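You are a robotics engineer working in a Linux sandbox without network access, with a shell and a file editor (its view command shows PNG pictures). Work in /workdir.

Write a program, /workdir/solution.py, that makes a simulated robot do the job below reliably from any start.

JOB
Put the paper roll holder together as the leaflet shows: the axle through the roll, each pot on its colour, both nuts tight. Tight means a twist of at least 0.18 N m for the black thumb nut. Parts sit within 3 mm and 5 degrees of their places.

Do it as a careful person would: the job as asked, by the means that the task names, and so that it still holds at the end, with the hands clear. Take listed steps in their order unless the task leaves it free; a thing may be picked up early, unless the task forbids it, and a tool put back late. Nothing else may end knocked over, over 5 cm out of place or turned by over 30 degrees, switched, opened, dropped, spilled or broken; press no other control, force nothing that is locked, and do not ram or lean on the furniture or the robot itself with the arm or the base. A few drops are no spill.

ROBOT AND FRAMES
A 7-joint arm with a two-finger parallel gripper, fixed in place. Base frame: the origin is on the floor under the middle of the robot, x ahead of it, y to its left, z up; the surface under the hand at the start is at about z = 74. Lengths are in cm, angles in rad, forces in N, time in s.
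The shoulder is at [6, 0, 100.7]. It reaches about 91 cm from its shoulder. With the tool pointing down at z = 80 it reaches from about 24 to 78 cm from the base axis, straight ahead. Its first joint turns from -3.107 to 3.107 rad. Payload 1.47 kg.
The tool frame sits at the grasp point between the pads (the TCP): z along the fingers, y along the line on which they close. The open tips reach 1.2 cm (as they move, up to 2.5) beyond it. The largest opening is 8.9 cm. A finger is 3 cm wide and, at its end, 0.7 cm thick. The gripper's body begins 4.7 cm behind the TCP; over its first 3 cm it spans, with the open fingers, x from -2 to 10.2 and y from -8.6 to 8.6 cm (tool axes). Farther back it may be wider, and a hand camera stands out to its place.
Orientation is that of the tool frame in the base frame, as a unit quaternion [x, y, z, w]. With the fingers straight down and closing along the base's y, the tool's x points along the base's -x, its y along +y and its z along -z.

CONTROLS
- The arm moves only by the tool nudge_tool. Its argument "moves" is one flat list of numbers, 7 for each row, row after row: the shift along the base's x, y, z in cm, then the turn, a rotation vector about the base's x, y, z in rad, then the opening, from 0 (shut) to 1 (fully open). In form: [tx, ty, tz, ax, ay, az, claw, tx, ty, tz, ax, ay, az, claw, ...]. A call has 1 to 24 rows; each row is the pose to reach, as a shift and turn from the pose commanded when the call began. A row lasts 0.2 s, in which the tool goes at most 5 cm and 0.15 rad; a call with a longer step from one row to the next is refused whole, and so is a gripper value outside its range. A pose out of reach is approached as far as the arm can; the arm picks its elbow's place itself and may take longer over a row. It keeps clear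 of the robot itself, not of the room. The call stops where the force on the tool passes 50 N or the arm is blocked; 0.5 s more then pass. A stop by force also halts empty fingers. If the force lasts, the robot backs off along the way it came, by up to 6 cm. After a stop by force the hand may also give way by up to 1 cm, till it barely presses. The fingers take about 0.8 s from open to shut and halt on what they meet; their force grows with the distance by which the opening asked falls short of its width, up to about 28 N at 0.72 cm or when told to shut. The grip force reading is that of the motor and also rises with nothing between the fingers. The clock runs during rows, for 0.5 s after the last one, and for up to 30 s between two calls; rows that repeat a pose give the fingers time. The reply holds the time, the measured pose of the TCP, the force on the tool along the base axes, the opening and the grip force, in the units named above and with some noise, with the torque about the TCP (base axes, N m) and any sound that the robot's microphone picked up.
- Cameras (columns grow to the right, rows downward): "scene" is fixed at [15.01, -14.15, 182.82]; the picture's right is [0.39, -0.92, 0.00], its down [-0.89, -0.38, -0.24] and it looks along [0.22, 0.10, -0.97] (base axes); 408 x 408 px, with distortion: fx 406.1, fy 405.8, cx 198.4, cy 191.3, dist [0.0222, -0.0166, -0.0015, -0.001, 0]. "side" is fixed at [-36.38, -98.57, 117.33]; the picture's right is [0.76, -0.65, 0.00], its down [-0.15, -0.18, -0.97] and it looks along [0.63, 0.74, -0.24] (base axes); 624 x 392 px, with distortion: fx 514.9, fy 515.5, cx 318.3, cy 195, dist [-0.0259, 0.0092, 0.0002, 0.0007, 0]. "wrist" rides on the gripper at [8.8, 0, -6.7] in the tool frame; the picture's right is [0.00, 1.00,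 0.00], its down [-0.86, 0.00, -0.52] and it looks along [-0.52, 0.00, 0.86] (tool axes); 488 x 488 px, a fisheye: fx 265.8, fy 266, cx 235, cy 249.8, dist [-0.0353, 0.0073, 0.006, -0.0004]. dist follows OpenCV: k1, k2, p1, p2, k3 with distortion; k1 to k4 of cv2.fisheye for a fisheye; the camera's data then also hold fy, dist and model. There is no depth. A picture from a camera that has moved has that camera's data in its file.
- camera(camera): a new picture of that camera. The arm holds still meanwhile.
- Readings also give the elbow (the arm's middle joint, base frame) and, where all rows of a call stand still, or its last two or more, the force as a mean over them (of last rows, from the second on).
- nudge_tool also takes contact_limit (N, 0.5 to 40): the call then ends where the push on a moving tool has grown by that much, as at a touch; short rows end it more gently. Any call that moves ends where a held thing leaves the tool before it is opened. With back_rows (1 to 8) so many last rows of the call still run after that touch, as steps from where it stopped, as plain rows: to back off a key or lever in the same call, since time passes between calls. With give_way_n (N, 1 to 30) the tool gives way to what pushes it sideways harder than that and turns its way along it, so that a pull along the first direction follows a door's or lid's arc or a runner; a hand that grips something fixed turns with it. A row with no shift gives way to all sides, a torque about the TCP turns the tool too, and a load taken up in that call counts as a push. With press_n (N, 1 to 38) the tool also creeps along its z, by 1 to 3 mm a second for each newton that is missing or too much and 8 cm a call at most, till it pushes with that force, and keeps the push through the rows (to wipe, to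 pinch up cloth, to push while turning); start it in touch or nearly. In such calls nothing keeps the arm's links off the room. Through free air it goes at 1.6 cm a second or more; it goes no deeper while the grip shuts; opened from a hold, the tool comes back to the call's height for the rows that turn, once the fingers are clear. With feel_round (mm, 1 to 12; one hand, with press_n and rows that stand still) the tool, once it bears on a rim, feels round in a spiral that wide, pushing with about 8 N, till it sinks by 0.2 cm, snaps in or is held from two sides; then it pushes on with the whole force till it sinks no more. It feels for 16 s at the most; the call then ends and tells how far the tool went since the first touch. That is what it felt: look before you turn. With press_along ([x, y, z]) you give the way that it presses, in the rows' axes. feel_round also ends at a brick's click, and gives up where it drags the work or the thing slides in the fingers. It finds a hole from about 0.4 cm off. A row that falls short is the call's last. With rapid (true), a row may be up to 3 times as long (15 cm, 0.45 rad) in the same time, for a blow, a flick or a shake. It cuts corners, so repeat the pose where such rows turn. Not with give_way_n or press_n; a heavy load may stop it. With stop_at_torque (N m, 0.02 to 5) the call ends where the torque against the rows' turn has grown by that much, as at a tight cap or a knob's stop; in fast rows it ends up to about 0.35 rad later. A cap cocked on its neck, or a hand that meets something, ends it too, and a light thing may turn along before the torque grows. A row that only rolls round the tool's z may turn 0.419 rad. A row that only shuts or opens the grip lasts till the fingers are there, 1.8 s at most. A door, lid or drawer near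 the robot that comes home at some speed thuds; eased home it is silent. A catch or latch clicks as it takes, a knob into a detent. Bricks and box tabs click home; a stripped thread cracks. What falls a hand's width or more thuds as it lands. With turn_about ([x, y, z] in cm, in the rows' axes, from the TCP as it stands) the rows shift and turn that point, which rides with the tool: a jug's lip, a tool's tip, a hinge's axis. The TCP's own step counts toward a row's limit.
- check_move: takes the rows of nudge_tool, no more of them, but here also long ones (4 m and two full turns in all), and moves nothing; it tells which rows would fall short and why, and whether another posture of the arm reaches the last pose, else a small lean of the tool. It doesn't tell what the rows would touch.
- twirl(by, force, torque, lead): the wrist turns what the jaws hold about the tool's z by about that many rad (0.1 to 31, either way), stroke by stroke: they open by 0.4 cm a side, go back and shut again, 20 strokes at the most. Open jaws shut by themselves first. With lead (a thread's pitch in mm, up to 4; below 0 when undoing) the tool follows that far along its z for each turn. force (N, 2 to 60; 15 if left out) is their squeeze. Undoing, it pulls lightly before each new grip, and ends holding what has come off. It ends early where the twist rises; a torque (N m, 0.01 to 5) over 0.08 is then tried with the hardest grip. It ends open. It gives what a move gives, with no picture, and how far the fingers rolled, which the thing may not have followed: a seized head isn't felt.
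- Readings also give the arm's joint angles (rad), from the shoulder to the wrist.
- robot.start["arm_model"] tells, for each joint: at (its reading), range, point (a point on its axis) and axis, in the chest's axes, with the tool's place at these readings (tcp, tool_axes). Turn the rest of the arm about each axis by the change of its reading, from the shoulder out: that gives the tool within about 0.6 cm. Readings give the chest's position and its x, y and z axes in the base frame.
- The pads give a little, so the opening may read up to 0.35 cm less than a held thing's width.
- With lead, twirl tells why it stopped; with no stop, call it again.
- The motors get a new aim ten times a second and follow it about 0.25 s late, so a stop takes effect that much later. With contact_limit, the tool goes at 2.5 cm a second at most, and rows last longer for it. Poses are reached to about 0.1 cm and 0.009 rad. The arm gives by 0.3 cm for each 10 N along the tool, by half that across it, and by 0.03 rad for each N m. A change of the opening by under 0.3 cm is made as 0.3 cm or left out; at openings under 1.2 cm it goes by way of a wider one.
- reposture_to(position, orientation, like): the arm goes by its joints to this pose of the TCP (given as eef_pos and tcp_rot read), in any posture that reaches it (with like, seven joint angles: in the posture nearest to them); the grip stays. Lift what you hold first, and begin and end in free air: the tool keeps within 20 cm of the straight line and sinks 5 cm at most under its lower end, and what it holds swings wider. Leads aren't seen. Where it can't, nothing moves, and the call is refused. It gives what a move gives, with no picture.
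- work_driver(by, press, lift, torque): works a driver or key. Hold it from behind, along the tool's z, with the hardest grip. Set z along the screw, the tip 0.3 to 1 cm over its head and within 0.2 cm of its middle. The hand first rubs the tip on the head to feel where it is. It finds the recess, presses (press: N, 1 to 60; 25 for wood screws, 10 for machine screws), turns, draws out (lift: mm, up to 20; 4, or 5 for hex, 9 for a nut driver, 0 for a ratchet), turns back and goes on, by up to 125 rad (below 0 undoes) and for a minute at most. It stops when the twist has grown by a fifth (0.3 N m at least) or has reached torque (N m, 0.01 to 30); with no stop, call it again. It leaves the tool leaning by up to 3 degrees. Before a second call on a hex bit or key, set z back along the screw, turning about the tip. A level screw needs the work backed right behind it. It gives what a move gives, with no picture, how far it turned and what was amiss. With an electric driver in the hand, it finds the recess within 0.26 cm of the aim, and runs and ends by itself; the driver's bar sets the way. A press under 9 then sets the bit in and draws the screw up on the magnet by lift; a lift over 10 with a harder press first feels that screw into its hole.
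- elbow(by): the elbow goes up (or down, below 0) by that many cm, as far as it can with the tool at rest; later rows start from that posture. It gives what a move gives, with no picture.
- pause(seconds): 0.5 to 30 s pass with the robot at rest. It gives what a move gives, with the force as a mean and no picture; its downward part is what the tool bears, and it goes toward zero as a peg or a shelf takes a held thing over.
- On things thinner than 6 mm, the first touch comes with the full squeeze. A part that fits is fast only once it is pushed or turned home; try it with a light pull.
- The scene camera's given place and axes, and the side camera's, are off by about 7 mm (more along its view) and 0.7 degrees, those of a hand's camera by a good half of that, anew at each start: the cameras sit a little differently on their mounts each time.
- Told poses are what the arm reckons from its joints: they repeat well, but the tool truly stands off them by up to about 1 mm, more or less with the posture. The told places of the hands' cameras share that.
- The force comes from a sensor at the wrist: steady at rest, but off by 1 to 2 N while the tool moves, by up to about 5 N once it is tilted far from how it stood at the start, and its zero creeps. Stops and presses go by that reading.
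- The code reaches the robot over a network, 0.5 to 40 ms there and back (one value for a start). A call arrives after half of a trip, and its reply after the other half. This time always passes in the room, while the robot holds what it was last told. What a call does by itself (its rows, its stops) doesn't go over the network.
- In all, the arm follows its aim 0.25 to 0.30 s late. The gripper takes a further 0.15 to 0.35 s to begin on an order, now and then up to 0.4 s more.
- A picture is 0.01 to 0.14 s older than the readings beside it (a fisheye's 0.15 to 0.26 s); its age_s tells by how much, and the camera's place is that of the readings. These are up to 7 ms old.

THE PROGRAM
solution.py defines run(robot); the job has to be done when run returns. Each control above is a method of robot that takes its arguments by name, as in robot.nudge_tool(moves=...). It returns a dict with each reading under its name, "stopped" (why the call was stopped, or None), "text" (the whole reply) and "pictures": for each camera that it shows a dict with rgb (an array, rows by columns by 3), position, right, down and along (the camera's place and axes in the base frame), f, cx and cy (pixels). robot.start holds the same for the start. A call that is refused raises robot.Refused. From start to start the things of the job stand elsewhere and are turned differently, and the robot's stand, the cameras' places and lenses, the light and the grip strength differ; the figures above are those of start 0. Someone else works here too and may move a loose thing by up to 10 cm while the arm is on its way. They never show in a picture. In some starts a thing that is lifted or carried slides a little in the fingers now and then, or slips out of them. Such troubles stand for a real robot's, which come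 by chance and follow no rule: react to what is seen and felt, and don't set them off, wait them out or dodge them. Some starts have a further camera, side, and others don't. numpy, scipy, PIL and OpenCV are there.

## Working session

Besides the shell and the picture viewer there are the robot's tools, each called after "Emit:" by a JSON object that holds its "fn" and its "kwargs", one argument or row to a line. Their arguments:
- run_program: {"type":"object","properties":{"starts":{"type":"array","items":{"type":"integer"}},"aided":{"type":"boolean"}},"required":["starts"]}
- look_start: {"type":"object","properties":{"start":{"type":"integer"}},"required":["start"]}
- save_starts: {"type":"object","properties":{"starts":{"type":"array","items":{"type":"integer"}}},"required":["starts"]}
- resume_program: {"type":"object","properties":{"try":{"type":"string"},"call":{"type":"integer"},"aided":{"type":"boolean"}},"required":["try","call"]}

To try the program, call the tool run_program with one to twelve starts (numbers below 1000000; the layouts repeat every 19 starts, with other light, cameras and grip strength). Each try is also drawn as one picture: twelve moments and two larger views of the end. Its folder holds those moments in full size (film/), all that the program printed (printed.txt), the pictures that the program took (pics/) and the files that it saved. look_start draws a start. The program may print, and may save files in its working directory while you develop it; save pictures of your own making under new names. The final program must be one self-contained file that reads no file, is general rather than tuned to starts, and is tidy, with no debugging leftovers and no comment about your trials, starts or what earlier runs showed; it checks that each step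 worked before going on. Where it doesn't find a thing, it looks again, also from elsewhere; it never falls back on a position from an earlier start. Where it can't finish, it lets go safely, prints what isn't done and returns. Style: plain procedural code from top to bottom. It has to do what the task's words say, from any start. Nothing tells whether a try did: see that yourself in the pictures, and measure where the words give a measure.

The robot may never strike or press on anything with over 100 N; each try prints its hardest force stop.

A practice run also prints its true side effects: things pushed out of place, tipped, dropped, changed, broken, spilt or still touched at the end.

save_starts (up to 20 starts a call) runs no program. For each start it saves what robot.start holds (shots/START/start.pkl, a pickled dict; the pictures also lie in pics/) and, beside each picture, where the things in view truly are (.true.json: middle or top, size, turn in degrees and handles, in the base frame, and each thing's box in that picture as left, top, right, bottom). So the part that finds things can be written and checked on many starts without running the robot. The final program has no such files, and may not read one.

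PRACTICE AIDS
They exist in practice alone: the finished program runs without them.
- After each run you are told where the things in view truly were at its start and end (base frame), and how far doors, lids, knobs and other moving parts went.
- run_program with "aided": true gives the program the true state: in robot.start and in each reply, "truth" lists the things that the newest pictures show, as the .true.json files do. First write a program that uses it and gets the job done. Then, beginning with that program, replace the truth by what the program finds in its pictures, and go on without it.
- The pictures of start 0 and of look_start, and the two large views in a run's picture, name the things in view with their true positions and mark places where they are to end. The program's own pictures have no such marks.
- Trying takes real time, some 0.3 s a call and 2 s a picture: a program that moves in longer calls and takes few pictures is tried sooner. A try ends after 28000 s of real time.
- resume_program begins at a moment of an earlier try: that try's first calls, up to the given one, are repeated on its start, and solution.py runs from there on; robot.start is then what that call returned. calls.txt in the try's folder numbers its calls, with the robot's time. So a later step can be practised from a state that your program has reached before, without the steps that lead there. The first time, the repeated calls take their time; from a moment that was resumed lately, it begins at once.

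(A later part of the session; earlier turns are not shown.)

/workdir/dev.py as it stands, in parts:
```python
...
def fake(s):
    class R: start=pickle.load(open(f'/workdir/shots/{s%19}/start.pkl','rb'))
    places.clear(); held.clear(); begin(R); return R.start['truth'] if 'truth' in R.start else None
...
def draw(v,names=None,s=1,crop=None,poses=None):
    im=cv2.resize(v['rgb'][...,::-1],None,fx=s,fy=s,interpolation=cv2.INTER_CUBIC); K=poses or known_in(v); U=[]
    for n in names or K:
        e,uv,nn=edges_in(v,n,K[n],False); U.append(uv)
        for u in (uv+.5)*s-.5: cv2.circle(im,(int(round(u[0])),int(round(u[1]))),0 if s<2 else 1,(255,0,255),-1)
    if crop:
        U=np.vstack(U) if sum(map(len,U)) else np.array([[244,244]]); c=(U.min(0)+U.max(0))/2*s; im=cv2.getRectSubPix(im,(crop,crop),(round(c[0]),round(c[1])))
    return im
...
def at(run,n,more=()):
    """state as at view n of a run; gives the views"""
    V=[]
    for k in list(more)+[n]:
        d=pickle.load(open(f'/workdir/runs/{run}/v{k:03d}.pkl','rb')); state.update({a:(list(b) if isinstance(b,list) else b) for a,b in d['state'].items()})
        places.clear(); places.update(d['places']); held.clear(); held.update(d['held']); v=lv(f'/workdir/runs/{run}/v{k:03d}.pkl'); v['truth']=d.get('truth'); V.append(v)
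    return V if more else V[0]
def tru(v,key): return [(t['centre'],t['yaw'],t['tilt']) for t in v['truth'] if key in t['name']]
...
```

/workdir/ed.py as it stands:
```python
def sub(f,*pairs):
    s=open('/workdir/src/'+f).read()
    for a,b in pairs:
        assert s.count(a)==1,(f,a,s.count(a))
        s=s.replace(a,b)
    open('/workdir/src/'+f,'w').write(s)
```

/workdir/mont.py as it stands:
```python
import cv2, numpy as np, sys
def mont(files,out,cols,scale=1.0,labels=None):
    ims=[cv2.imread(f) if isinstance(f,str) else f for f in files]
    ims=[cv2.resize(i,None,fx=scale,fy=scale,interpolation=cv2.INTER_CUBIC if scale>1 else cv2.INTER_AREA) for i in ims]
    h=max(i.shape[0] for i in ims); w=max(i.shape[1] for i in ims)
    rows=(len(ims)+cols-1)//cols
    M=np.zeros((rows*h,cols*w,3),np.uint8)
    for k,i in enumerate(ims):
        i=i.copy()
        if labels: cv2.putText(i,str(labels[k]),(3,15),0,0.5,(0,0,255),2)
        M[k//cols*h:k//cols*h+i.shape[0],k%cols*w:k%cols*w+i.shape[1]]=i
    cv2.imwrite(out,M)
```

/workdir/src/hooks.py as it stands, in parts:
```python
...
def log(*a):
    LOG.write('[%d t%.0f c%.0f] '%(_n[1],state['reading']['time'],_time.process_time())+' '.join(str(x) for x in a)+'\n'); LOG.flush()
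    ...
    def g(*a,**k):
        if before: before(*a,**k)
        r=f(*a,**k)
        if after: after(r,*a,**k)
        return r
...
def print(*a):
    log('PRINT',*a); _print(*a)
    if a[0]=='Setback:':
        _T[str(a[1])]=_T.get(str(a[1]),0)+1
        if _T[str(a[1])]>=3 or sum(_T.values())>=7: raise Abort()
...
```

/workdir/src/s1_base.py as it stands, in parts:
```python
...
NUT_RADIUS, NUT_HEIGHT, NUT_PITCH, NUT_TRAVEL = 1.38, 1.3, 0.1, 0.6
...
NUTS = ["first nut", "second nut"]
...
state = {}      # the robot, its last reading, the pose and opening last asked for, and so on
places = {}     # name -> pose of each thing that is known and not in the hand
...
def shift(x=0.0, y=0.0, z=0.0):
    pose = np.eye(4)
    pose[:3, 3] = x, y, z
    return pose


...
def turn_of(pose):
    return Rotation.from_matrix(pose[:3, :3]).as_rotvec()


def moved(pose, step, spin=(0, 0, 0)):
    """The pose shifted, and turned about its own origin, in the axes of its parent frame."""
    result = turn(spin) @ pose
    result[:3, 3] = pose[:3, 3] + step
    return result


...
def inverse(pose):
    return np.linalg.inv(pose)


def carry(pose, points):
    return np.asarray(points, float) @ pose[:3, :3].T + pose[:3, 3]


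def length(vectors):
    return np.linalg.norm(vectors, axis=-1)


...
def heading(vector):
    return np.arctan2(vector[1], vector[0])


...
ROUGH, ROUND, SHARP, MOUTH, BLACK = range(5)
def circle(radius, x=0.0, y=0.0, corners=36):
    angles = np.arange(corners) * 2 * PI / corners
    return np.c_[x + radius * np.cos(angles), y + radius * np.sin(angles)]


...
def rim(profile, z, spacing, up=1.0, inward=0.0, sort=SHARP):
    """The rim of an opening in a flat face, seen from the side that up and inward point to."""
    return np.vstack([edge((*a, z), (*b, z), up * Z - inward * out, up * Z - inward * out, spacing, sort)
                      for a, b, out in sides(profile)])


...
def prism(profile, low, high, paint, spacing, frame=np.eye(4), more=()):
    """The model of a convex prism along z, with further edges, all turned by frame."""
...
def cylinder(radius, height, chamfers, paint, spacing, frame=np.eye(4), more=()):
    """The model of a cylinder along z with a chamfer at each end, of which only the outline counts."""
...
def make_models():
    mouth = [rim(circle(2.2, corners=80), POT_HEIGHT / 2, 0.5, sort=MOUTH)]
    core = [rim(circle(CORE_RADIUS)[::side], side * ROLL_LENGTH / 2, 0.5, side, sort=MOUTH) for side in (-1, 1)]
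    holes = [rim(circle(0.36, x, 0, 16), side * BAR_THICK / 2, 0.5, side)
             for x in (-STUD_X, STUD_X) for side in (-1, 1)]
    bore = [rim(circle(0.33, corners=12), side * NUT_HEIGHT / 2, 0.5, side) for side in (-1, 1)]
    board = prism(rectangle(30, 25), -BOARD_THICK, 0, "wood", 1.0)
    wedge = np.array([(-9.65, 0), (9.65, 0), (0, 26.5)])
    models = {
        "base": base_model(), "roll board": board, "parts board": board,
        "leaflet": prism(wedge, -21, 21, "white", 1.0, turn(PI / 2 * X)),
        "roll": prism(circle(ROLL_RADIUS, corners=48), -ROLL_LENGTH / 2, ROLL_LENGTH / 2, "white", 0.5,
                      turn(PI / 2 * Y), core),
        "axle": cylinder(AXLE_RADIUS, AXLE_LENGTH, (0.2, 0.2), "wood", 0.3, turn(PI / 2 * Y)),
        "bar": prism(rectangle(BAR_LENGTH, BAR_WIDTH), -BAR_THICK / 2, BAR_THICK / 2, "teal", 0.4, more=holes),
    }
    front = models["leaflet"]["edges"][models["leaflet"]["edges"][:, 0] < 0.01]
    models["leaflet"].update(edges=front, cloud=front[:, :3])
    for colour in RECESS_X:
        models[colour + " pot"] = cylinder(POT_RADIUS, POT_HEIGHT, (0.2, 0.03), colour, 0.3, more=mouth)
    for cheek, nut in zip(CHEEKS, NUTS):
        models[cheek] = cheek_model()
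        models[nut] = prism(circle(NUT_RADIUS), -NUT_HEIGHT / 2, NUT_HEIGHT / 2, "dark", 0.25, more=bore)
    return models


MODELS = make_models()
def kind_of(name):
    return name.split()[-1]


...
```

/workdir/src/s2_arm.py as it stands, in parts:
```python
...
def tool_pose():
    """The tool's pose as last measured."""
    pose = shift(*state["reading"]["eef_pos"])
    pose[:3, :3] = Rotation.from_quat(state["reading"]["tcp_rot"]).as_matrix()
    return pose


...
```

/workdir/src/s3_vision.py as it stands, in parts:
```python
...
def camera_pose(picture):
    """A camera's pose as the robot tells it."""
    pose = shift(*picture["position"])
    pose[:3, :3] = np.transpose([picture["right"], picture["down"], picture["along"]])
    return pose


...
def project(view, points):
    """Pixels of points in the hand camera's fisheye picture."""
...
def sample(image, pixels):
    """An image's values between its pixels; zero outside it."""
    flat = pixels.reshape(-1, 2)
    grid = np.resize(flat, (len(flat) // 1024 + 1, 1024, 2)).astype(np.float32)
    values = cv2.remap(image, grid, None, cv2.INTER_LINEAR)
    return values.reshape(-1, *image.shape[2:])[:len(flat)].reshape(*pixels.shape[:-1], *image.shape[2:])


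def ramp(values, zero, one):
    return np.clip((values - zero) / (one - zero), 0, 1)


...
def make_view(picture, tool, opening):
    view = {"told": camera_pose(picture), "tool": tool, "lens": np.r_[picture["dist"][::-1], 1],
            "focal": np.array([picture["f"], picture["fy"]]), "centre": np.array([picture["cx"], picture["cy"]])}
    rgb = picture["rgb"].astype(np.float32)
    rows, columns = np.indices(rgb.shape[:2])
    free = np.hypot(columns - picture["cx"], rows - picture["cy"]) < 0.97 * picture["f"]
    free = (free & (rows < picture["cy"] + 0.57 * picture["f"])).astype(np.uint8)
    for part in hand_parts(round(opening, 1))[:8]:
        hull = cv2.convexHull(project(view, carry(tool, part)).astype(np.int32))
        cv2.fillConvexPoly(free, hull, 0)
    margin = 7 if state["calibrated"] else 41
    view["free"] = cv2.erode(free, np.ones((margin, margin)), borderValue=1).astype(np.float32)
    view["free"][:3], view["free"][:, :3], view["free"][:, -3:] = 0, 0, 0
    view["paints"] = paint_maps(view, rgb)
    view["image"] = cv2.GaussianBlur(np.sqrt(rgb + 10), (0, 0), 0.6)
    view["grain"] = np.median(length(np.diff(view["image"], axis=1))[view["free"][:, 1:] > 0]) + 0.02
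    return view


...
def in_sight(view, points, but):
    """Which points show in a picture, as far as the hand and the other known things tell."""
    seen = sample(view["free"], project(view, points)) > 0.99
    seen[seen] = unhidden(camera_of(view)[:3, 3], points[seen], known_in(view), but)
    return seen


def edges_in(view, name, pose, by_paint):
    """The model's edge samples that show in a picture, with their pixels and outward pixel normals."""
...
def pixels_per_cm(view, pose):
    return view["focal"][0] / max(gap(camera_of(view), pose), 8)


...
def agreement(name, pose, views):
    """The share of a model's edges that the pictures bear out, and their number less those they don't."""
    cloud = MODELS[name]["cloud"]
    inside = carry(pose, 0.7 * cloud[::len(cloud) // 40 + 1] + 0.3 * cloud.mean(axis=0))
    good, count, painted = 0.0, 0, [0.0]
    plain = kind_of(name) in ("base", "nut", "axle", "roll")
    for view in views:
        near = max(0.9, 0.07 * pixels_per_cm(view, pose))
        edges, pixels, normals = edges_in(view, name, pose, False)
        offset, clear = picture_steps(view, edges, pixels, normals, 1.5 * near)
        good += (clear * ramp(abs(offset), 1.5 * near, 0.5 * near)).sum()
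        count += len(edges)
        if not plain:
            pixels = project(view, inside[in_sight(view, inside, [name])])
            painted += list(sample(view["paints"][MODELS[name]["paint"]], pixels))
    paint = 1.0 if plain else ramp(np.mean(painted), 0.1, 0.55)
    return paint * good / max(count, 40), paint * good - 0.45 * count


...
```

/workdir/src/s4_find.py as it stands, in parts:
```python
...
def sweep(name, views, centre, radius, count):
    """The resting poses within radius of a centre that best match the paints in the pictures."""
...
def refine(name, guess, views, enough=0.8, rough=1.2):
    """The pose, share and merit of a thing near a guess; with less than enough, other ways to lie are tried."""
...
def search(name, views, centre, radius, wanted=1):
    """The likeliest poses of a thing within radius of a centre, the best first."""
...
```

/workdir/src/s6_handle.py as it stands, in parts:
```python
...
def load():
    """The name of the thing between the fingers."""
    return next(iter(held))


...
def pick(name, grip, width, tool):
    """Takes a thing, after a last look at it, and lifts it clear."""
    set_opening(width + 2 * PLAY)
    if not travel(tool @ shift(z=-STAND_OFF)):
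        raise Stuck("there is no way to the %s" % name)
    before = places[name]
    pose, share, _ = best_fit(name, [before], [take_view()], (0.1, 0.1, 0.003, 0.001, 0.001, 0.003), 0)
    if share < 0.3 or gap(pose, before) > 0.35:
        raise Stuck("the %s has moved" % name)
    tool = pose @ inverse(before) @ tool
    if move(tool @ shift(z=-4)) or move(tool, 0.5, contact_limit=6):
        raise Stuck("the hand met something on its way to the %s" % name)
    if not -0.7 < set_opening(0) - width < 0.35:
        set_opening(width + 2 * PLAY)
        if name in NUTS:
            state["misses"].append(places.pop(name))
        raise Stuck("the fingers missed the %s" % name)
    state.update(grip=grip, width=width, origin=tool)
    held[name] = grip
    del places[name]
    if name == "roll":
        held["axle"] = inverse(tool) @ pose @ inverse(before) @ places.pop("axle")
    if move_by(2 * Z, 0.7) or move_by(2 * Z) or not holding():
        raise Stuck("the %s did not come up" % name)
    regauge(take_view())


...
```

View /workdir/v/a.png

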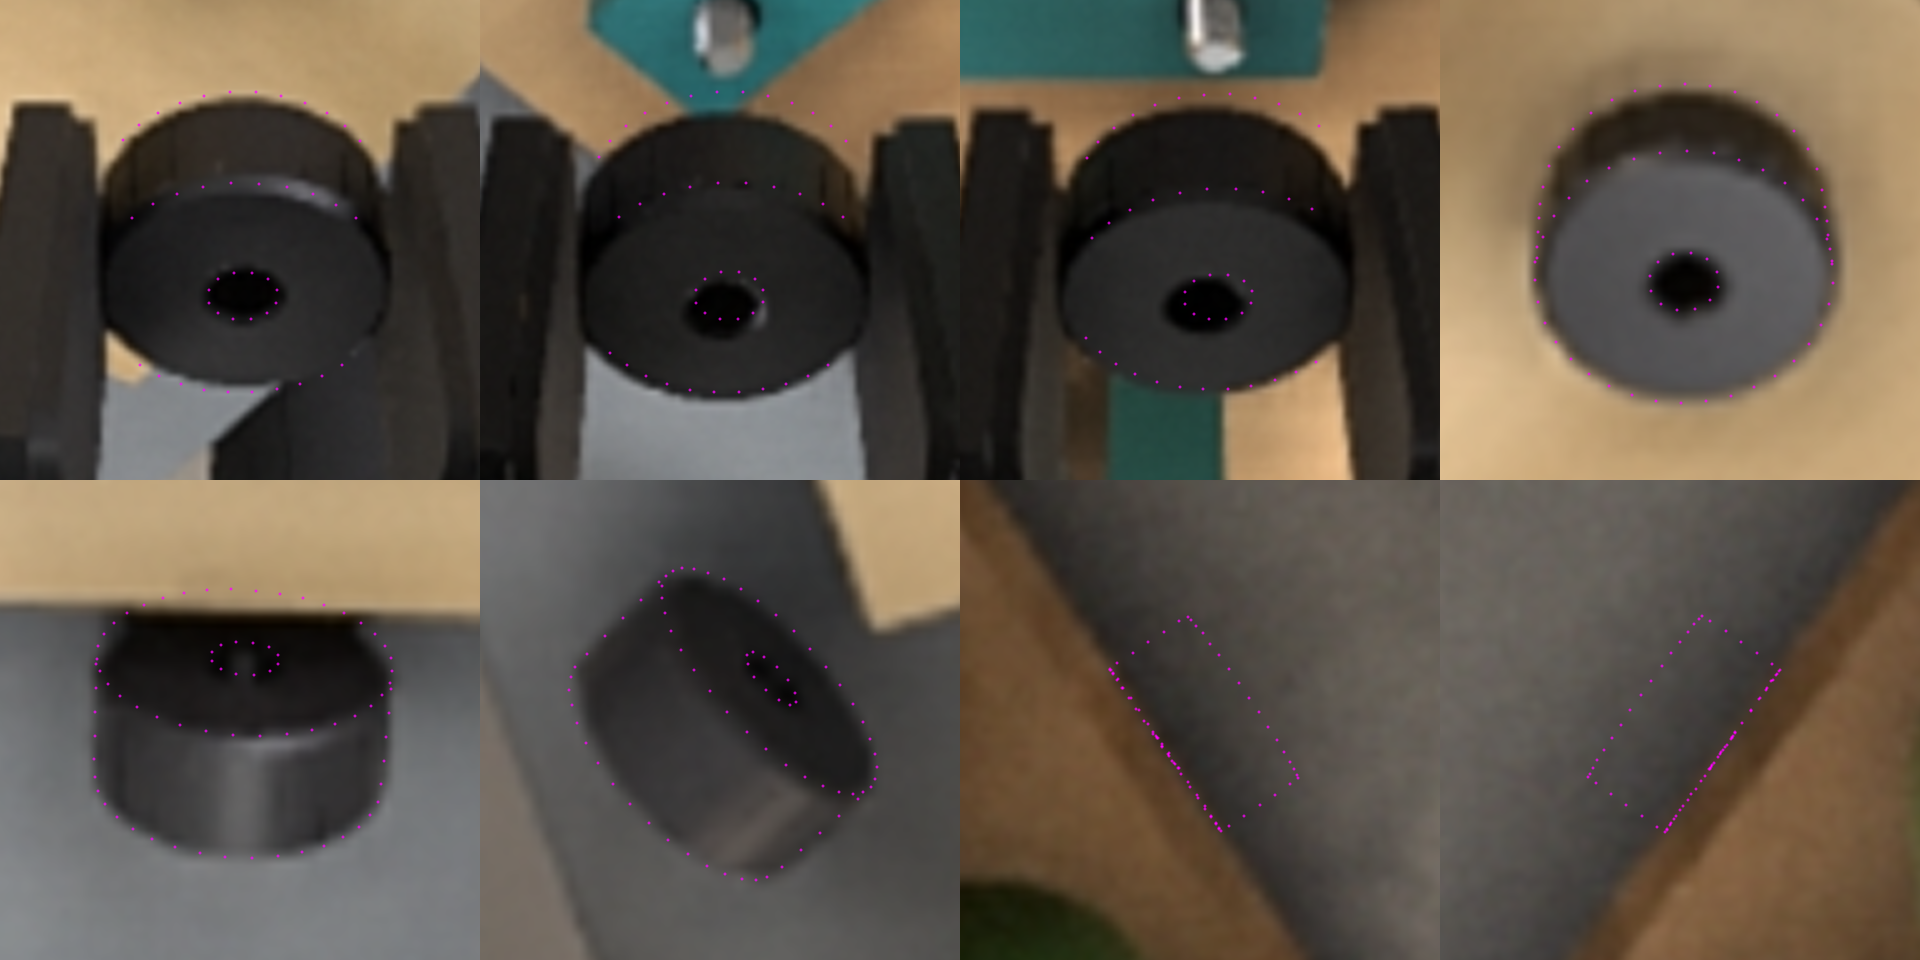

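```bash
cd /workdir; cat > t23.py <<'E'
from dev import *
fake(14)
E=[];E2=[]
for f in sorted(glob.glob('runs/017_start14/v*.pkl'))[::3]:
    d=pickle.load(open(f,'rb')); state['reading']=d; e=inverse(tool_pose())@camera_pose(d['pictures']['wrist']); E.append(np.r_[e[:3,3],turn_of(e)*100])
E=np.array(E); print(E.mean(0),E.std(0)); print(list(d.keys())); print({k:v for k,v in d['pictures']['wrist'].items() if k!='rgb'}); print(d['eef_pos'],d['tcp_rot'],d['text'][:600])
d0=pickle.load(open('runs/017_start14/v000.pkl','rb')); e=d0['state']['eye']; print(e[:3,3],turn_of(e)*100)
E
OMP_NUM_THREADS=1 python3 t23.py; cat t12.py
```

```text
[  8.67   0.03  -6.89 -42.6  -42.61 152.91] [0.08 0.05 0.02 0.09 0.08 0.08]
['stopped', 'text', 'time', 'eef_pos', 'tcp_rot', 'contact_force', 'mean force', 'moment', 'opening', 'gripper_force', 'joint angles', 'elbow', 'chest position', 'chest axes', 'truth', 'pictures', 'taken', 'places', 'held', 'state', 'mount', 'table', 'calibrated']
{'position': array([62.77,  9.89, 96.28]), 'right': array([ 0.5 , -0.87,  0.  ]), 'down': array([-0.58, -0.33,  0.75]), 'along': array([-0.65, -0.37, -0.66]), 'f': 265.8, 'cx': 235.0, 'cy': 249.8, 'fy': 266.0, 'dist': array([-0.04,  0.01,  0.01, -0.  ]), 'model': 'fisheye', 'age_s': 0.18}
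[53.83, 4.85, 92.26] [0.955, 0.256, -0.144, 0.039] taken
[ 8.63 -0.07 -6.87] [-42.47 -42.66 152.79]
from t5 import *
rng=np.random.default_rng(1)
if sys.argv[1]=='a':
    V=at('015_start22',35,[34]); n='blue pot'; t=np.array(tru(V[1],'blue')[0][0]); t0=time.time()
    print('pot',['%.2f/%.2f'%(r[1],length(r[0][:3,3]-t)) for r in [refine(n,moved(shift(*t),rng.normal(0,.3,3)),V) for _ in range(6)]],'%.1f'%((time.time()-t0)/6))
for s in sys.argv[2:]:
    V,T=load('013_start'+s); P=true_places(T); places.update(P); pl=pickle.load(open(f'v/places{s}.pkl','rb'))
    for b in SUPPORTS[1:]: places[b]=pl[b]; places[b][2,3]=state['table']+1.8
    for n in NUTS:
        p=P[n]
        if p[2,3]-level_at(p[None,:3,3])[0]<1 and s!='30': continue
        vs=[v for v in V if not isinstance(v['tag'],str) and length(np.array(v['tag'][1])-p[:3,3])<.2]; t0=time.time()
        print(s,n,['%.2f/%.2f'%(r[1],length(r[0][:3,3]-p[:3,3])) for r in [refine(n,moved(p,rng.normal(0,.4,3)),vs) for _ in range(6)]],'%.1f'%((time.time()-t0)/6),flush=True)
```

```bash
cd /workdir; cat > t23.py <<'E'
from dev import *
fake(14)
E=[];E2=[]
F=sorted(glob.glob('runs/017_start14/v*.pkl'))
for f in F[40:100:2]:
    d=pickle.load(open(f,'rb')); state['reading']=d; T=tool_pose(); C=camera_pose(d['pictures']['wrist']); e=inverse(T)@C
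    print(f[-8:],e[:3,3],(turn_of(e)*100).round(1),'w%.1f'%d['opening'],'hd%.0f lean%.0f'%(np.degrees(heading(T[:3,0])),np.degrees(np.arccos(-T[2,2].clip(-1,1)))),T[:3,:3]@(e[:3,3]-[8.67,0.03,-6.89]),'j7 %.1f'%d['joint angles'][6],d['pictures']['wrist']['age_s'])
print(d['pictures']['wrist']['position'].tolist(),d['pictures']['wrist']['right'].tolist())
E
OMP_NUM_THREADS=1 python3 t23.py
```

```text
v040.pkl [ 8.62  0.08 -6.9 ] [-42.7 -42.7 152.9] w6.0 hd60 lean0 [ 0.02 -0.07  0.01] j7 -1.8 0.178
v042.pkl [ 8.7   0.07 -6.87] [-42.8 -42.6 152.9] w2.6 hd-3 lean0 [ 0.03 -0.04 -0.02] j7 -0.7 0.186
v044.pkl [ 8.68  0.08 -6.88] [-42.5 -42.6 152.9] w1.6 hd-1 lean1 [ 0.01 -0.05 -0.01] j7 0.3 0.171
v046.pkl [ 8.58  0.01 -6.9 ] [-42.4 -42.6 152.9] w2.6 hd120 lean0 [ 0.03 -0.09  0.01] j7 -1.8 0.162
v048.pkl [ 8.7   0.08 -6.91] [-42.7 -42.6 152.9] w2.6 hd-0 lean0 [ 0.03 -0.05  0.02] j7 -0.6 0.194
v050.pkl [ 8.59 -0.04 -6.92] [-42.5 -42.7 152.9] w1.6 hd178 lean0 [ 0.08 -0.07  0.03] j7 2.5 0.188
v052.pkl [ 8.69  0.07 -6.91] [-42.6 -42.6 153. ] w2.6 hd0 lean0 [ 0.02 -0.04  0.02] j7 -0.3 0.191
v054.pkl [ 8.57 -0.   -6.9 ] [-42.4 -42.7 152.7] w2.6 hd120 lean0 [ 0.02 -0.11  0.01] j7 -1.3 0.169
v056.pkl [ 8.7   0.08 -6.87] [-42.7 -42.6 153. ] w2.6 hd0 lean0 [ 0.03 -0.05 -0.02] j7 0.6 0.164
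v058.pkl [ 8.76  0.07 -6.85] [-42.6 -42.6 152.8] w2.6 hd-7 lean30 [ 0.1  -0.05  0.01] j7 1.8 0.161
v060.pkl [ 8.79  0.06 -6.86] [-42.6 -42.6 152.9] w1.6 hd-7 lean30 [ 0.11 -0.05  0.04] j7 2.3 0.189
v062.pkl [ 8.69  0.1  -6.92] [-42.5 -42.5 153. ] w0.0 hd-0 lean0 [ 0.02 -0.07  0.03] j7 0.7 0.191
v064.pkl [ 8.56 -0.01 -6.9 ] [-42.5 -42.5 152.9] w0.0 hd120 lean0 [ 0.02 -0.12  0.01] j7 -1.2 0.169
v066.pkl [ 8.72  0.06 -6.88] [-42.8 -42.5 153. ] w6.6 hd-7 lean0 [ 0.04 -0.04 -0.01] j7 0.8 0.186
v068.pkl [ 8.73 -0.05 -6.88] [-42.6 -42.5 152.9] w5.6 hd-91 lean1 [ 0.07 -0.06 -0.01] j7 1.5 0.187
v070.pkl [ 8.73 -0.05 -6.87] [-42.6 -42.5 152.8] w6.6 hd-90 lean0 [ 0.08 -0.06 -0.02] j7 1.5 0.174
v072.pkl [ 8.61 -0.07 -6.87] [-42.7 -42.6 152.9] w6.6 hd150 lean0 [ 0.01 -0.11 -0.02] j7 -2.0 0.163
v074.pkl [ 8.7   0.06 -6.86] [-42.6 -42.6 153. ] w3.2 hd-8 lean0 [ 0.03 -0.03 -0.03] j7 0.6 0.176
v076.pkl [ 8.73 -0.04 -6.9 ] [-42.6 -42.5 152.9] w2.2 hd-91 lean0 [ 0.07 -0.06  0.01] j7 1.5 0.177
v078.pkl [ 8.56 -0.06 -6.89] [-42.5 -42.7 152.8] w3.2 hd150 lean0 [ 0.05 -0.13 -0.  ] j7 -2.5 0.164
v080.pkl [ 8.73 -0.03 -6.91] [-42.5 -42.6 152.9] w3.2 hd-90 lean0 [ 0.06 -0.06  0.02] j7 0.7 0.187
v082.pkl [ 8.64  0.09 -6.91] [-42.6 -42.7 152.9] w3.2 hd30 lean0 [ 0.   -0.06  0.02] j7 -1.1 0.166
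v084.pkl [ 8.75 -0.03 -6.85] [-42.6 -42.6 153. ] w3.7 hd-93 lean15 [ 0.06 -0.09 -0.01] j7 1.5 0.166
v086.pkl [ 8.62 -0.08 -6.87] [-42.5 -42.4 152.9] w2.8 hd-122 lean44 [ 0.12 -0.02  0.02] j7 0.7 0.19
v088.pkl [ 8.71  0.08 -6.88] [-42.7 -42.6 152.9] w3.7 hd-0 lean0 [ 0.04 -0.05 -0.01] j7 -1.0 0.167
v090.pkl [ 8.77 -0.01 -6.91] [-42.5 -42.5 152.8] w2.7 hd-56 lean0 [ 0.09 -0.06  0.02] j7 -0.0 0.165
v092.pkl [ 8.7   0.08 -6.91] [-42.6 -42.5 153. ] w3.7 hd0 lean0 [ 0.03 -0.05  0.02] j7 0.4 0.171
v094.pkl [ 8.58  0.05 -6.93] [-42.7 -42.7 152.9] w3.7 hd90 lean0 [ 0.02 -0.09  0.04] j7 -2.4 0.185
v096.pkl [ 8.74  0.   -6.9 ] [-42.5 -42.6 153. ] w3.7 hd-54 lean0 [ 0.06 -0.04  0.01] j7 0.1 0.173
v098.pkl [ 8.58 -0.03 -6.88] [-42.6 -42.8 152.9] w2.8 hd134 lean0 [ 0.02 -0.11 -0.01] j7 -2.8 0.184
[28.26, -7.6, 90.49] [0.7144, 0.6997, -0.0006]
```

```bash
cd /workdir; python3 - <<'E'
from ed import sub
sub('s3_vision.py',('''    view = {"told": camera_pose(picture), "tool": tool, "lens": np.r_[picture["dist"][::-1], 1],
''','''    told = camera_pose(picture)
    told[:3, 3] = carry(tool, state["eye"][:3, 3])
    view = {"told": told, "tool": tool, "lens": np.r_[picture["dist"][::-1], 1],
'''))
E
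cat > t24.py <<'E'
from dev import *
import re,dev
CASES=[]
for d in sorted(glob.glob('runs/017*')):
    run=d.split('/')[1]; last=[]
    for l in open(d+'/log.txt'):
        m=re.match(r'   \. \d+ view v(\d+)',l)
        if m: last.append(int(m.group(1))); prev=int(l.split()[1]); continue
        m=re.search(r'^\[(\d+).*\] measure (.* nut) (True|False) (\S+) \[(.*?)\]',l)
        if m and int(m.group(1))==prev and '98.' not in m.group(5): CASES.append((run,last[-2:],m.group(2),np.array(m.group(5).split(),float)))
def setup(c):
    run,vs,n,p=c; fake(int(run.split('start')[1])); V=at(run,vs[1],vs[:1])
    e=[inverse(v['tool'])@camera_pose(pickle.load(open(v['file'],'rb'))['pictures']['wrist']) for v in V]
    state['eye']=shift(8.67,0,-6.89); state['eye'][:3,3]=np.mean([x[:3,3] for x in e],0)
    for v,x in zip(V,e): v['told']=v['tool']@x
    T=[np.array(t[0]) for t in tru(V[1],'nut')]; T=[t for t in T if length(t-p)<1]
    return V,n,p,T[0] if T else None
def variant(k):
    bore=lambda sort:[rim(circle(0.35, corners=12)[::side], side * NUT_HEIGHT / 2, 0.5, side,sort=sort) for side in (-1, 1)]
    if k==0: return
    if k==1: m=cylinder(NUT_RADIUS,NUT_HEIGHT,(0.1,0.1),'dark',0.2,more=bore(MOUTH))
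    if k==2: m=cylinder(NUT_RADIUS,NUT_HEIGHT,(0.1,0.1),'dark',0.2,more=bore(MOUTH)+[rim(circle(1.3,corners=18)[::side], side * NUT_HEIGHT / 2, 0.5, side,sort=MOUTH+9) for side in (-1, 1)]); m['edges'][m['edges'][:,12]>9,12]=SHARP
    for n in NUTS: MODELS[n]=m
if __name__=='__main__':
  variant(int(sys.argv[1])); rng=np.random.default_rng(0)
  for c in CASES:
    V,n,p,t=setup(c); g=places.get(n); g=g if g is not None and length(g[:3,3]-p)<2 else shift(*p)
    t0=time.time(); r=refine(n,moved(g,rng.normal(0,.2,3)),V)
    print(c[0],c[1][1],'TRUE ' if t is not None else 'false','%.2f'%r[1],(r[0][:3,3]-t) if t is not None and r[0] is not None else '','tilt%.0f'%np.degrees(np.arccos(abs(r[0][2,2]).clip(0,1))) if r[0] is not None else '','%.1f'%(time.time()-t0),flush=True)
E
sed -n '/^def edges_in/,/^def peaks/p' src/s3_vision.py | head -5; (OMP_NUM_THREADS=1 python3 t24.py 1 > o1.txt &  OMP_NUM_THREADS=1 python3 t24.py 2 > o2.txt; wait); paste o1.txt <(cut -d' ' -f3- o2.txt)
```

```text
def edges_in(view, name, pose, by_paint):
    """The model's edge samples that show in a picture, with their pixels and outward pixel normals."""
    edges = MODELS[name]["edges"].copy()
    sights = carry(inverse(pose), camera_of(view)[:3, 3]) - edges[:, :3]
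    one, other = (sights * edges[:, 6:9]).sum(axis=1) > 0, (sights * edges[:, 9:12]).sum(axis=1) > 0
017_start10 124 false 0.45  tilt55 4.1	false 0.48  tilt56 2.5
017_start10 129 TRUE  0.97 [-0.13  0.03  0.19] tilt0 0.9	TRUE  0.93 [-0.13  0.03  0.19] tilt0 0.5
017_start10 135 TRUE  0.93 [-0.13  0.02  0.18] tilt0 0.6	TRUE  0.89 [-0.12  0.02  0.18] tilt0 0.3
017_start10 137 false 0.31  tilt66 3.2	false 0.38  tilt65 2.7
017_start10 142 false 0.29  tilt90 2.4	false 0.23  tilt90 2.8
017_start10 144 false 0.56  tilt90 2.4	false 0.60  tilt90 2.6
017_start10 149 false 0.46  tilt60 2.4	false 0.52  tilt60 2.3
017_start14 83 TRUE  0.59 [ 0.04  0.02 -0.01] tilt90 2.6	TRUE  0.57 [ 0.05 -0.01 -0.02] tilt90 2.7
017_start14 88 TRUE  0.88 [ 0.07 -0.09  0.07] tilt0 0.5	TRUE  0.80 [ 0.07 -0.09  0.07] tilt0 4.2
017_start14 93 TRUE  0.86 [ 0.02 -0.07  0.15] tilt0 0.3	TRUE  0.85 [ 0.01 -0.07  0.16] tilt0 0.6
017_start14 95 TRUE  0.98 [ 0.04 -0.09  0.24] tilt0 0.5	TRUE  0.94 [ 0.04 -0.09  0.24] tilt0 0.9
017_start14 102 TRUE  0.88 [ 0.04 -0.05  0.07] tilt0 0.4	TRUE  0.80 [ 0.03 -0.06  0.07] tilt0 3.3
017_start14 107 TRUE  0.90 [ 0.05 -0.05  0.17] tilt0 0.3	TRUE  0.86 [ 0.06 -0.04  0.19] tilt0 0.3
017_start17 89 TRUE  0.83 [ 0.09 -0.02 -0.07] tilt90 0.4	TRUE  0.79 [ 0.09 -0.02 -0.08] tilt90 2.5
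017_start17 94 TRUE  0.85 [0.02 0.09 0.01] tilt0 0.5	TRUE  0.80 [0.01 0.09 0.01] tilt0 2.6
017_start17 99 TRUE  0.93 [0.1  0.04 0.09] tilt0 0.6	TRUE  0.88 [0.1  0.04 0.1 ] tilt0 0.3
017_start17 101 TRUE  0.85 [0.04 0.1  0.01] tilt0 0.8	TRUE  0.91 [0.   0.08 0.12] tilt0 0.5
017_start17 108 TRUE  0.87 [0.01 0.03 0.  ] tilt0 0.7	TRUE  0.83 [0.01 0.03 0.01] tilt0 0.5
017_start17 113 TRUE  0.87 [-0.06  0.05  0.02] tilt0 0.5	TRUE  0.84 [-0.05  0.04  0.05] tilt0 0.4
017_start18 98 TRUE  0.84 [-0.11 -0.02  0.07] tilt0 0.7	TRUE  0.88 [-0.1  -0.01  0.18] tilt0 3.1
017_start18 104 TRUE  0.93 [-0.06 -0.07  0.16] tilt0 0.4	TRUE  0.89 [-0.06 -0.07  0.17] tilt0 0.3
017_start18 106 TRUE  0.91 [-0.11 -0.04  0.07] tilt0 0.9	TRUE  0.85 [-0.09 -0.04  0.07] tilt0 0.6
017_start18 111 TRUE  0.82 [-0.01 -0.07  0.18] tilt0 0.6	TRUE  0.79 [-0.02 -0.07  0.18] tilt0 2.7
017_start6 102 TRUE  0.91 [-0.11  0.02  0.07] tilt0 0.9	TRUE  0.81 [-0.11  0.03  0.07] tilt0 0.5
017_start6 107 TRUE  0.87 [-0.07 -0.06  0.15] tilt0 0.6	TRUE  0.84 [-0.07 -0.07  0.15] tilt0 0.4
017_start6 109 TRUE  0.79 [-0.06 -0.01  0.07] tilt0 5.5	TRUE  0.76 [-0.05 -0.01  0.07] tilt0 2.8
017_start6 114 TRUE  0.82 [0.01 0.03 0.11] tilt0 0.6	TRUE  0.79 [-0.01  0.03  0.14] tilt0 2.6
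017_start66 80 false 0.55  tilt74 5.1	false 0.35  tilt90 2.6
017_start66 84 TRUE  0.94 [0.07 0.09 0.16] tilt0 0.9	TRUE  0.90 [0.06 0.09 0.16] tilt0 0.5
017_start66 89 TRUE  0.76 [0.06 0.09 0.12] tilt0 4.7	TRUE  0.78 [0.06 0.09 0.14] tilt0 2.6
017_start66 91 false 0.47  tilt90 4.8	false 0.64  tilt86 2.4
017_start66 95 false 0.45  tilt75 4.5	false 0.52  tilt75 2.5
017_start66 100 false 0.46  tilt90 4.5	false 0.37  tilt90 3.2
017_start66 105 false 0.56  tilt74 5.6	false 0.48  tilt72 3.1
017_start66 109 false 0.45  tilt72 3.6	false 0.51  tilt72 3.4
017_start66 113 false 0.40  tilt90 2.3	false 0.42  tilt90 3.1
```

```bash
cd /workdir; cat > t25.py <<'E'
from t24 import *
variant(1); rng=np.random.default_rng(0); ims=[]
for c in CASES:
    V,n,p,t=setup(c); g=places.get(n); g=g if g is not None and length(g[:3,3]-p)<2 else shift(*p)
    if t is not None and abs(g[2,2])>0.9 and c[1][1] not in(109,89): continue
    r=refine(n,moved(g,rng.normal(0,.2,3)),V); out=[]
    for v in V:
        e,px,nn=edges_in(v,n,r[0],False); k=e[:,12]==BLACK; s=pixels_per_cm(v,r[0])
        a=np.log(sample(v['image'],px[k]+0.25*s*nn[k]).mean(1)/sample(v['image'],px[k]-0.25*s*nn[k]).mean(1))
        out.append('%d/%d q%s'%(k.sum(),len(k),np.percentile(a,[10,30,50]) if k.any() else 0))
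        if t is not None and abs(g[2,2])<.9 or r[1]>0.5 and t is None: ims.append(draw(v,[n],s=6,crop=300,poses={n:r[0]}))
    print(c[0],c[1][1],'TRUE ' if t is not None else 'false','%.2f'%r[1],*out,flush=True)
ims+=[ims[0]*0]*(-len(ims)%6); cv2.imwrite('v/a.png',np.vstack([np.hstack(ims[i:i+6]) for i in range(0,len(ims),6)]))
E
OMP_NUM_THREADS=1 python3 t25.py
```

```text
017_start10 124 false 0.45 57/69 q[-0.    0.    0.01] 60/72 q[0.01 0.06 0.19]
017_start10 137 false 0.32 60/72 q[-0.07 -0.04 -0.03] 60/72 q[0.01 0.03 0.04]
017_start10 142 false 0.27 60/72 q[-0.15 -0.12 -0.02] 60/72 q[-0.02 -0.01  0.13]
017_start10 144 false 0.56 60/72 q[0.02 0.04 0.07] 32/32 q[-0.    0.03  0.05]
017_start10 149 false 0.34 46/58 q[-0.    0.01  0.06] 54/66 q[0.01 0.02 0.03]
017_start14 88 TRUE  0.87 60/72 q[0.16 0.23 0.26] 60/72 q[0.32 0.37 0.41]
017_start17 89 TRUE  0.83 60/72 q[0.14 0.21 0.25] 60/72 q[0.09 0.23 0.32]
017_start17 94 TRUE  0.85 60/72 q[0.12 0.16 0.18] 60/72 q[0.2  0.31 0.41]
017_start6 109 TRUE  0.79 60/72 q[0.03 0.05 0.24] 60/72 q[0.04 0.22 0.31]
017_start66 80 false 0.60 57/57 q[0.02 0.06 0.07] 56/68 q[0.02 0.08 0.1 ]
017_start66 89 TRUE  0.76 60/72 q[0.15 0.24 0.27] 60/72 q[0.06 0.21 0.32]
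017_start66 91 false 0.47 18/18 q[-0.2  -0.16 -0.13] 60/72 q[0.01 0.03 0.05]
017_start66 95 false 0.45 48/48 q[-0.    0.04  0.05] 60/72 q[-0.    0.03  0.05]
017_start66 100 false 0.39 46/58 q[0.01 0.02 0.03] 60/72 q[0.04 0.09 0.11]
017_start66 105 false 0.42 36/48 q[0.01 0.02 0.03] 58/58 q[0.03 0.08 0.1 ]
017_start66 109 false 0.54 15/24 q[0.01 0.01 0.02] 34/46 q[-0.04  0.02  0.05]
017_start66 113 false 0.45 24/26 q[-0.    0.02  0.04] 60/72 q[-0.    0.05  0.07]
```

View /workdir/v/a.png

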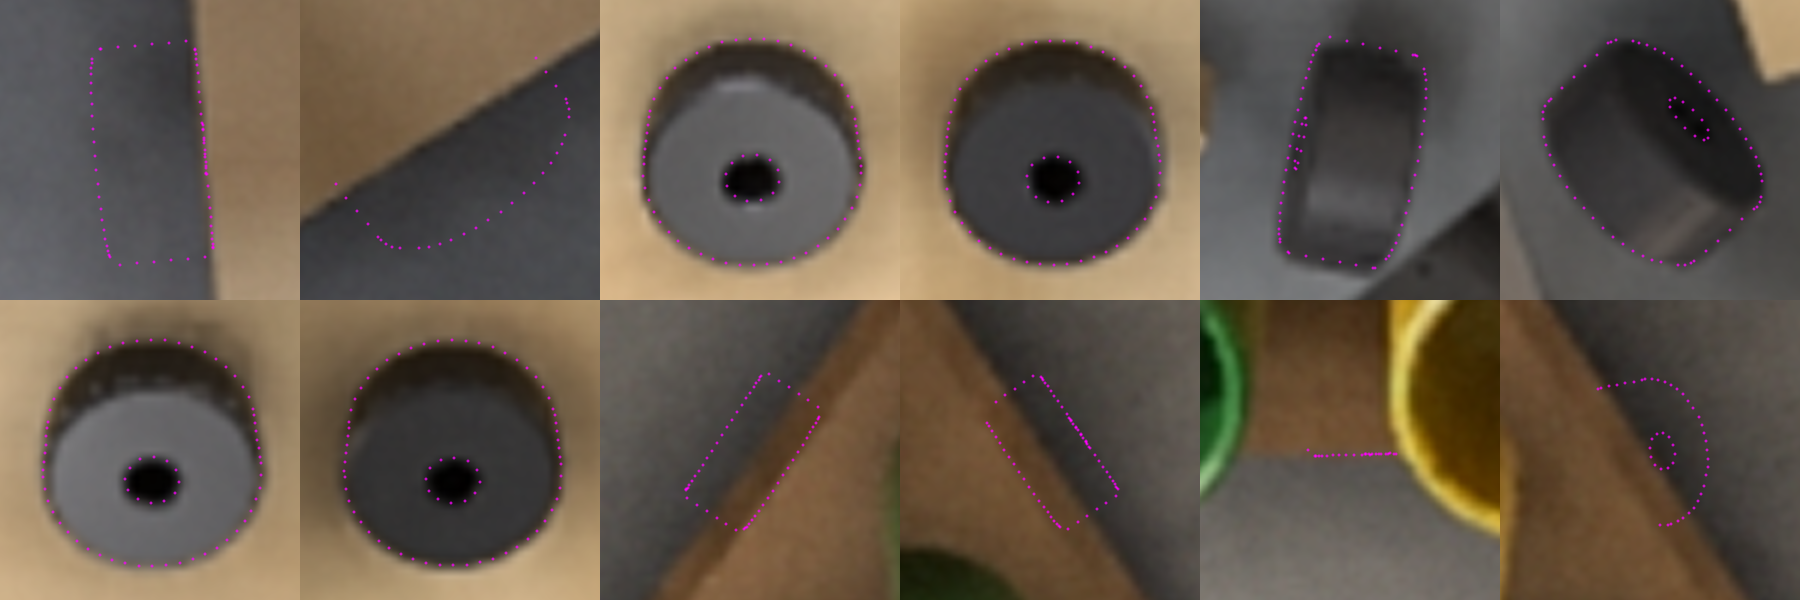

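```bash
cd /workdir; python3 - <<'E'
from ed import sub
sub('s1_base.py',('''    bore = [rim(circle(0.33, corners=12), side * NUT_HEIGHT / 2, 0.5, side) for side in (-1, 1)]
''','''    bore = [rim(circle(0.35, corners=12)[::side], side * NUT_HEIGHT / 2, 0.5, side, sort=MOUTH) for side in (-1, 1)]
'''),('''prism(circle(NUT_RADIUS), -NUT_HEIGHT / 2, NUT_HEIGHT / 2, "dark", 0.25, more=bore)''','''cylinder(NUT_RADIUS, NUT_HEIGHT, (0.1, 0.1), "dark", 0.2, more=bore)'''))
sub('s3_vision.py',('''    good, count, painted = 0.0, 0, [0.0]
    plain = kind_of(name) in ("base", "nut", "axle", "roll")
    for view in views:
        near = max(0.9, 0.07 * pixels_per_cm(view, pose))
''','''    good, count, painted = 0.0, 0, [0.0]
    for view in views:
        near = max(0.9, 0.07 * pixels_per_cm(view, pose))
'''),('''        if not plain:
            pixels = project(view, inside[in_sight(view, inside, [name])])
            painted += list(sample(view["paints"][MODELS[name]["paint"]], pixels))
    paint = 1.0 if plain else ramp(np.mean(painted), 0.1, 0.55)
''','''        if name in NUTS:
            outer, inner = [sample(view["image"], pixels + way * 2.5 * near * normals).sum(axis=1) for way in (1, -1)]
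            painted += list((outer / (inner + 1e-6) - 1)[edges[:, 12] == BLACK])
        else:
            pixels = project(view, inside[in_sight(view, inside, [name])])
            painted += list(sample(view["paints"][MODELS[name]["paint"]], pixels))
    paint = ramp(np.percentile(painted, 35), 0.02, 0.12) if name in NUTS else ramp(np.mean(painted), 0.1, 0.55)
    paint = 1.0 if name in ("base", "axle", "roll") else paint
'''))
E
cat > t26.py <<'E'
from dev import *
import re
for run in sys.argv[1:]:
    d='runs/'+run; fake(int(run.split('start')[1])); vs=[]
    for l in open(d+'/log.txt'):
        m=re.match(r'   \. \d+ view v(\d+)',l)
        if m: vs.append(int(m.group(1)))
        if 'survey base' in l: break
    at(run,vs[-1]+1); S=dict(state); P=dict(places)
    k=0
    while not pickle.load(open(f'{d}/v{k:03d}.pkl','rb'))['mount'][:3,3].any(): k+=1
    V=at(run,vs[-1],list(range(1,min(k,6)))+vs[-3:-1]); state.update(S); places.clear(); places.update(P)
    T={tuple(t[0]):t[2] for v in V for t in tru(v,'nut')}; TT=np.array(list(T))
    for n in NUTS: places.pop(n,None)
    t0=time.time(); st=sweep(NUTS[0],V,places['base'][:3,3],70,10); t1=time.time()
    R=[refine(NUTS[0],s,V,0) for s in st]
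    print(run,list(T.items()),'%.0fs %.0fs'%(t1-t0,time.time()-t1)); print('    ',' '.join('%s%.2f'%('*' if length(TT-s[:3,3]).min()<1.5 else '',r[1]) for s,r in zip(st,R)),flush=True)
E
(OMP_NUM_THREADS=1 python3 t24.py 0 > o1.txt;  OMP_NUM_THREADS=1 python3 t26.py 016_start38 016_start41 016_start46 016_start50 >> o1.txt) & OMP_NUM_THREADS=1 python3 t26.py 017_start10 017_start66 017_start7 017_start6 017_start14 017_start17 017_start2 016_start39 016_start43 > o2.txt; wait; cat o1.txt o2.txt
```

```text
017_start10 124 false 0.00   4.1
017_start10 129 TRUE  0.97 [-0.13  0.03  0.19] tilt0 0.9
017_start10 135 TRUE  0.93 [-0.13  0.02  0.18] tilt0 0.6
017_start10 137 false 0.00  tilt90 4.5
017_start10 142 false 0.00  tilt0 4.5
017_start10 144 false 0.02  tilt0 3.9
017_start10 149 false 0.00  tilt90 4.1
017_start14 83 TRUE  0.59 [ 0.04  0.02 -0.01] tilt90 4.6
017_start14 88 TRUE  0.88 [ 0.07 -0.09  0.07] tilt0 0.9
017_start14 93 TRUE  0.86 [ 0.02 -0.07  0.15] tilt0 0.5
017_start14 95 TRUE  0.98 [ 0.04 -0.09  0.24] tilt0 0.6
017_start14 102 TRUE  0.88 [ 0.04 -0.05  0.07] tilt0 0.4
017_start14 107 TRUE  0.90 [ 0.05 -0.05  0.17] tilt0 0.3
017_start17 89 TRUE  0.83 [ 0.09 -0.02 -0.07] tilt90 0.4
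017_start17 94 TRUE  0.85 [0.02 0.09 0.01] tilt0 0.4
017_start17 99 TRUE  0.93 [0.1  0.04 0.09] tilt0 0.5
017_start17 101 TRUE  0.85 [0.04 0.1  0.01] tilt0 0.9
017_start17 108 TRUE  0.87 [0.01 0.03 0.  ] tilt0 0.8
017_start17 113 TRUE  0.87 [-0.06  0.05  0.02] tilt0 0.6
017_start18 98 TRUE  0.84 [-0.11 -0.02  0.07] tilt0 0.4
017_start18 104 TRUE  0.93 [-0.06 -0.07  0.16] tilt0 0.3
017_start18 106 TRUE  0.91 [-0.11 -0.04  0.07] tilt0 0.5
017_start18 111 TRUE  0.82 [-0.01 -0.07  0.18] tilt0 0.3
017_start6 102 TRUE  0.91 [-0.11  0.02  0.07] tilt0 0.4
017_start6 107 TRUE  0.87 [-0.07 -0.06  0.15] tilt0 0.3
017_start6 109 TRUE  0.79 [-0.06 -0.01  0.07] tilt0 2.3
017_start6 114 TRUE  0.82 [0.01 0.03 0.11] tilt0 0.3
017_start66 80 false 0.09  tilt77 2.1
017_start66 84 TRUE  0.94 [0.07 0.09 0.16] tilt0 0.4
017_start66 89 TRUE  0.76 [0.06 0.09 0.12] tilt0 2.8
017_start66 91 false 0.00   2.5
017_start66 95 false 0.00   3.3
017_start66 100 false 0.12  tilt0 4.4
017_start66 105 false 0.07  tilt20 3.0
017_start66 109 false 0.02  tilt90 3.8
017_start66 113 false 0.09  tilt90 5.3
016_start38 [((27.1, -12.1, 76.4), 0), ((40.8, -38.8, 74.6), 180)] 41s 8s
     *0.76 0.48 0.10 0.12 0.00 0.34 0.00 0.00 *0.88 0.39
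016_start41 [((25.7, -11.2, 75.5), 59), ((28.6, -18.7, 76.4), 0)] 28s 5s
     *0.74 *0.57 0.00 0.00 0.00 0.00 0.00 0.00 0.00 0.00
016_start46 [((29.1, -32.9, 75.4), 57), ((30.8, -10.5, 75.4), 90)] 32s 6s
     *0.74 0.55 *0.54 0.00 0.50 0.35 0.00 0.22 0.00 0.20
016_start50 [((63.4, 17.9, 76.4), 0), ((42.0, 30.4, 75.4), 90)] 42s 6s
     *0.91 0.00 *0.76 0.04 0.00 0.00 0.00 0.00 0.00 0.20
017_start10 [((40.4, 27.1, 76.4), 0), ((50.1, 16.4, 76.4), 0)] 50s 7s
     *0.94 0.00 0.00 0.00 0.00 0.00 0.00 0.00 0.00 *0.92
017_start66 [((32.3, -17.4, 76.4), 0), ((34.1, -6.0, 76.4), 0)] 41s 10s
     *0.48 0.00 0.00 0.00 0.00 0.00 0.00 0.00 0.38 0.00
017_start7 [((38.5, -35.1, 76.4), 0), ((49.7, -27.6, 76.4), 0)] 35s 5s
     *0.84 *0.80 0.60 0.01 0.00 0.00 0.00 0.36 0.00 0.00
017_start6 [((50.4, -36.4, 76.4), 0), ((31.1, -48.9, 76.4), 0)] 42s 6s
     0.40 *0.94 0.32 0.37 0.14 *0.94 0.46 0.56 0.75 0.00
017_start14 [((41.7, -24.6, 75.4), 90), ((33.5, -32.6, 76.4), 0)] 45s 6s
     *0.82 *0.62 0.38 0.25 0.44 0.85 0.40 0.18 0.27 0.00
017_start17 [((47.1, 14.1, 76.4), 0), ((56.9, -1.0, 75.4), 90)] 45s 5s
     *0.92 0.13 *0.76 0.00 0.00 0.00 0.00 0.00 0.00 0.00
017_start2 [((47.9, 15.4, 76.4), 0), ((53.4, 2.4, 76.4), 0)] 35s 5s
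     *0.85 0.00 0.00 0.20 0.17 0.13 *0.76 0.00 0.02 0.00
016_start39 [((33.3, -26.4, 76.4), 0), ((33.7, -42.2, 76.4), 0)] 50s 8s
     *0.96 *0.33 0.51 0.40 0.52 0.29 0.57 0.00 0.00 0.17
016_start43 [((36.9, -34.3, 76.4), 0), ((27.8, -37.1, 74.6), 180)] 46s 4s
     *0.76 0.42 0.20 0.29 0.40 0.20 0.67 0.00 0.54 0.48
```

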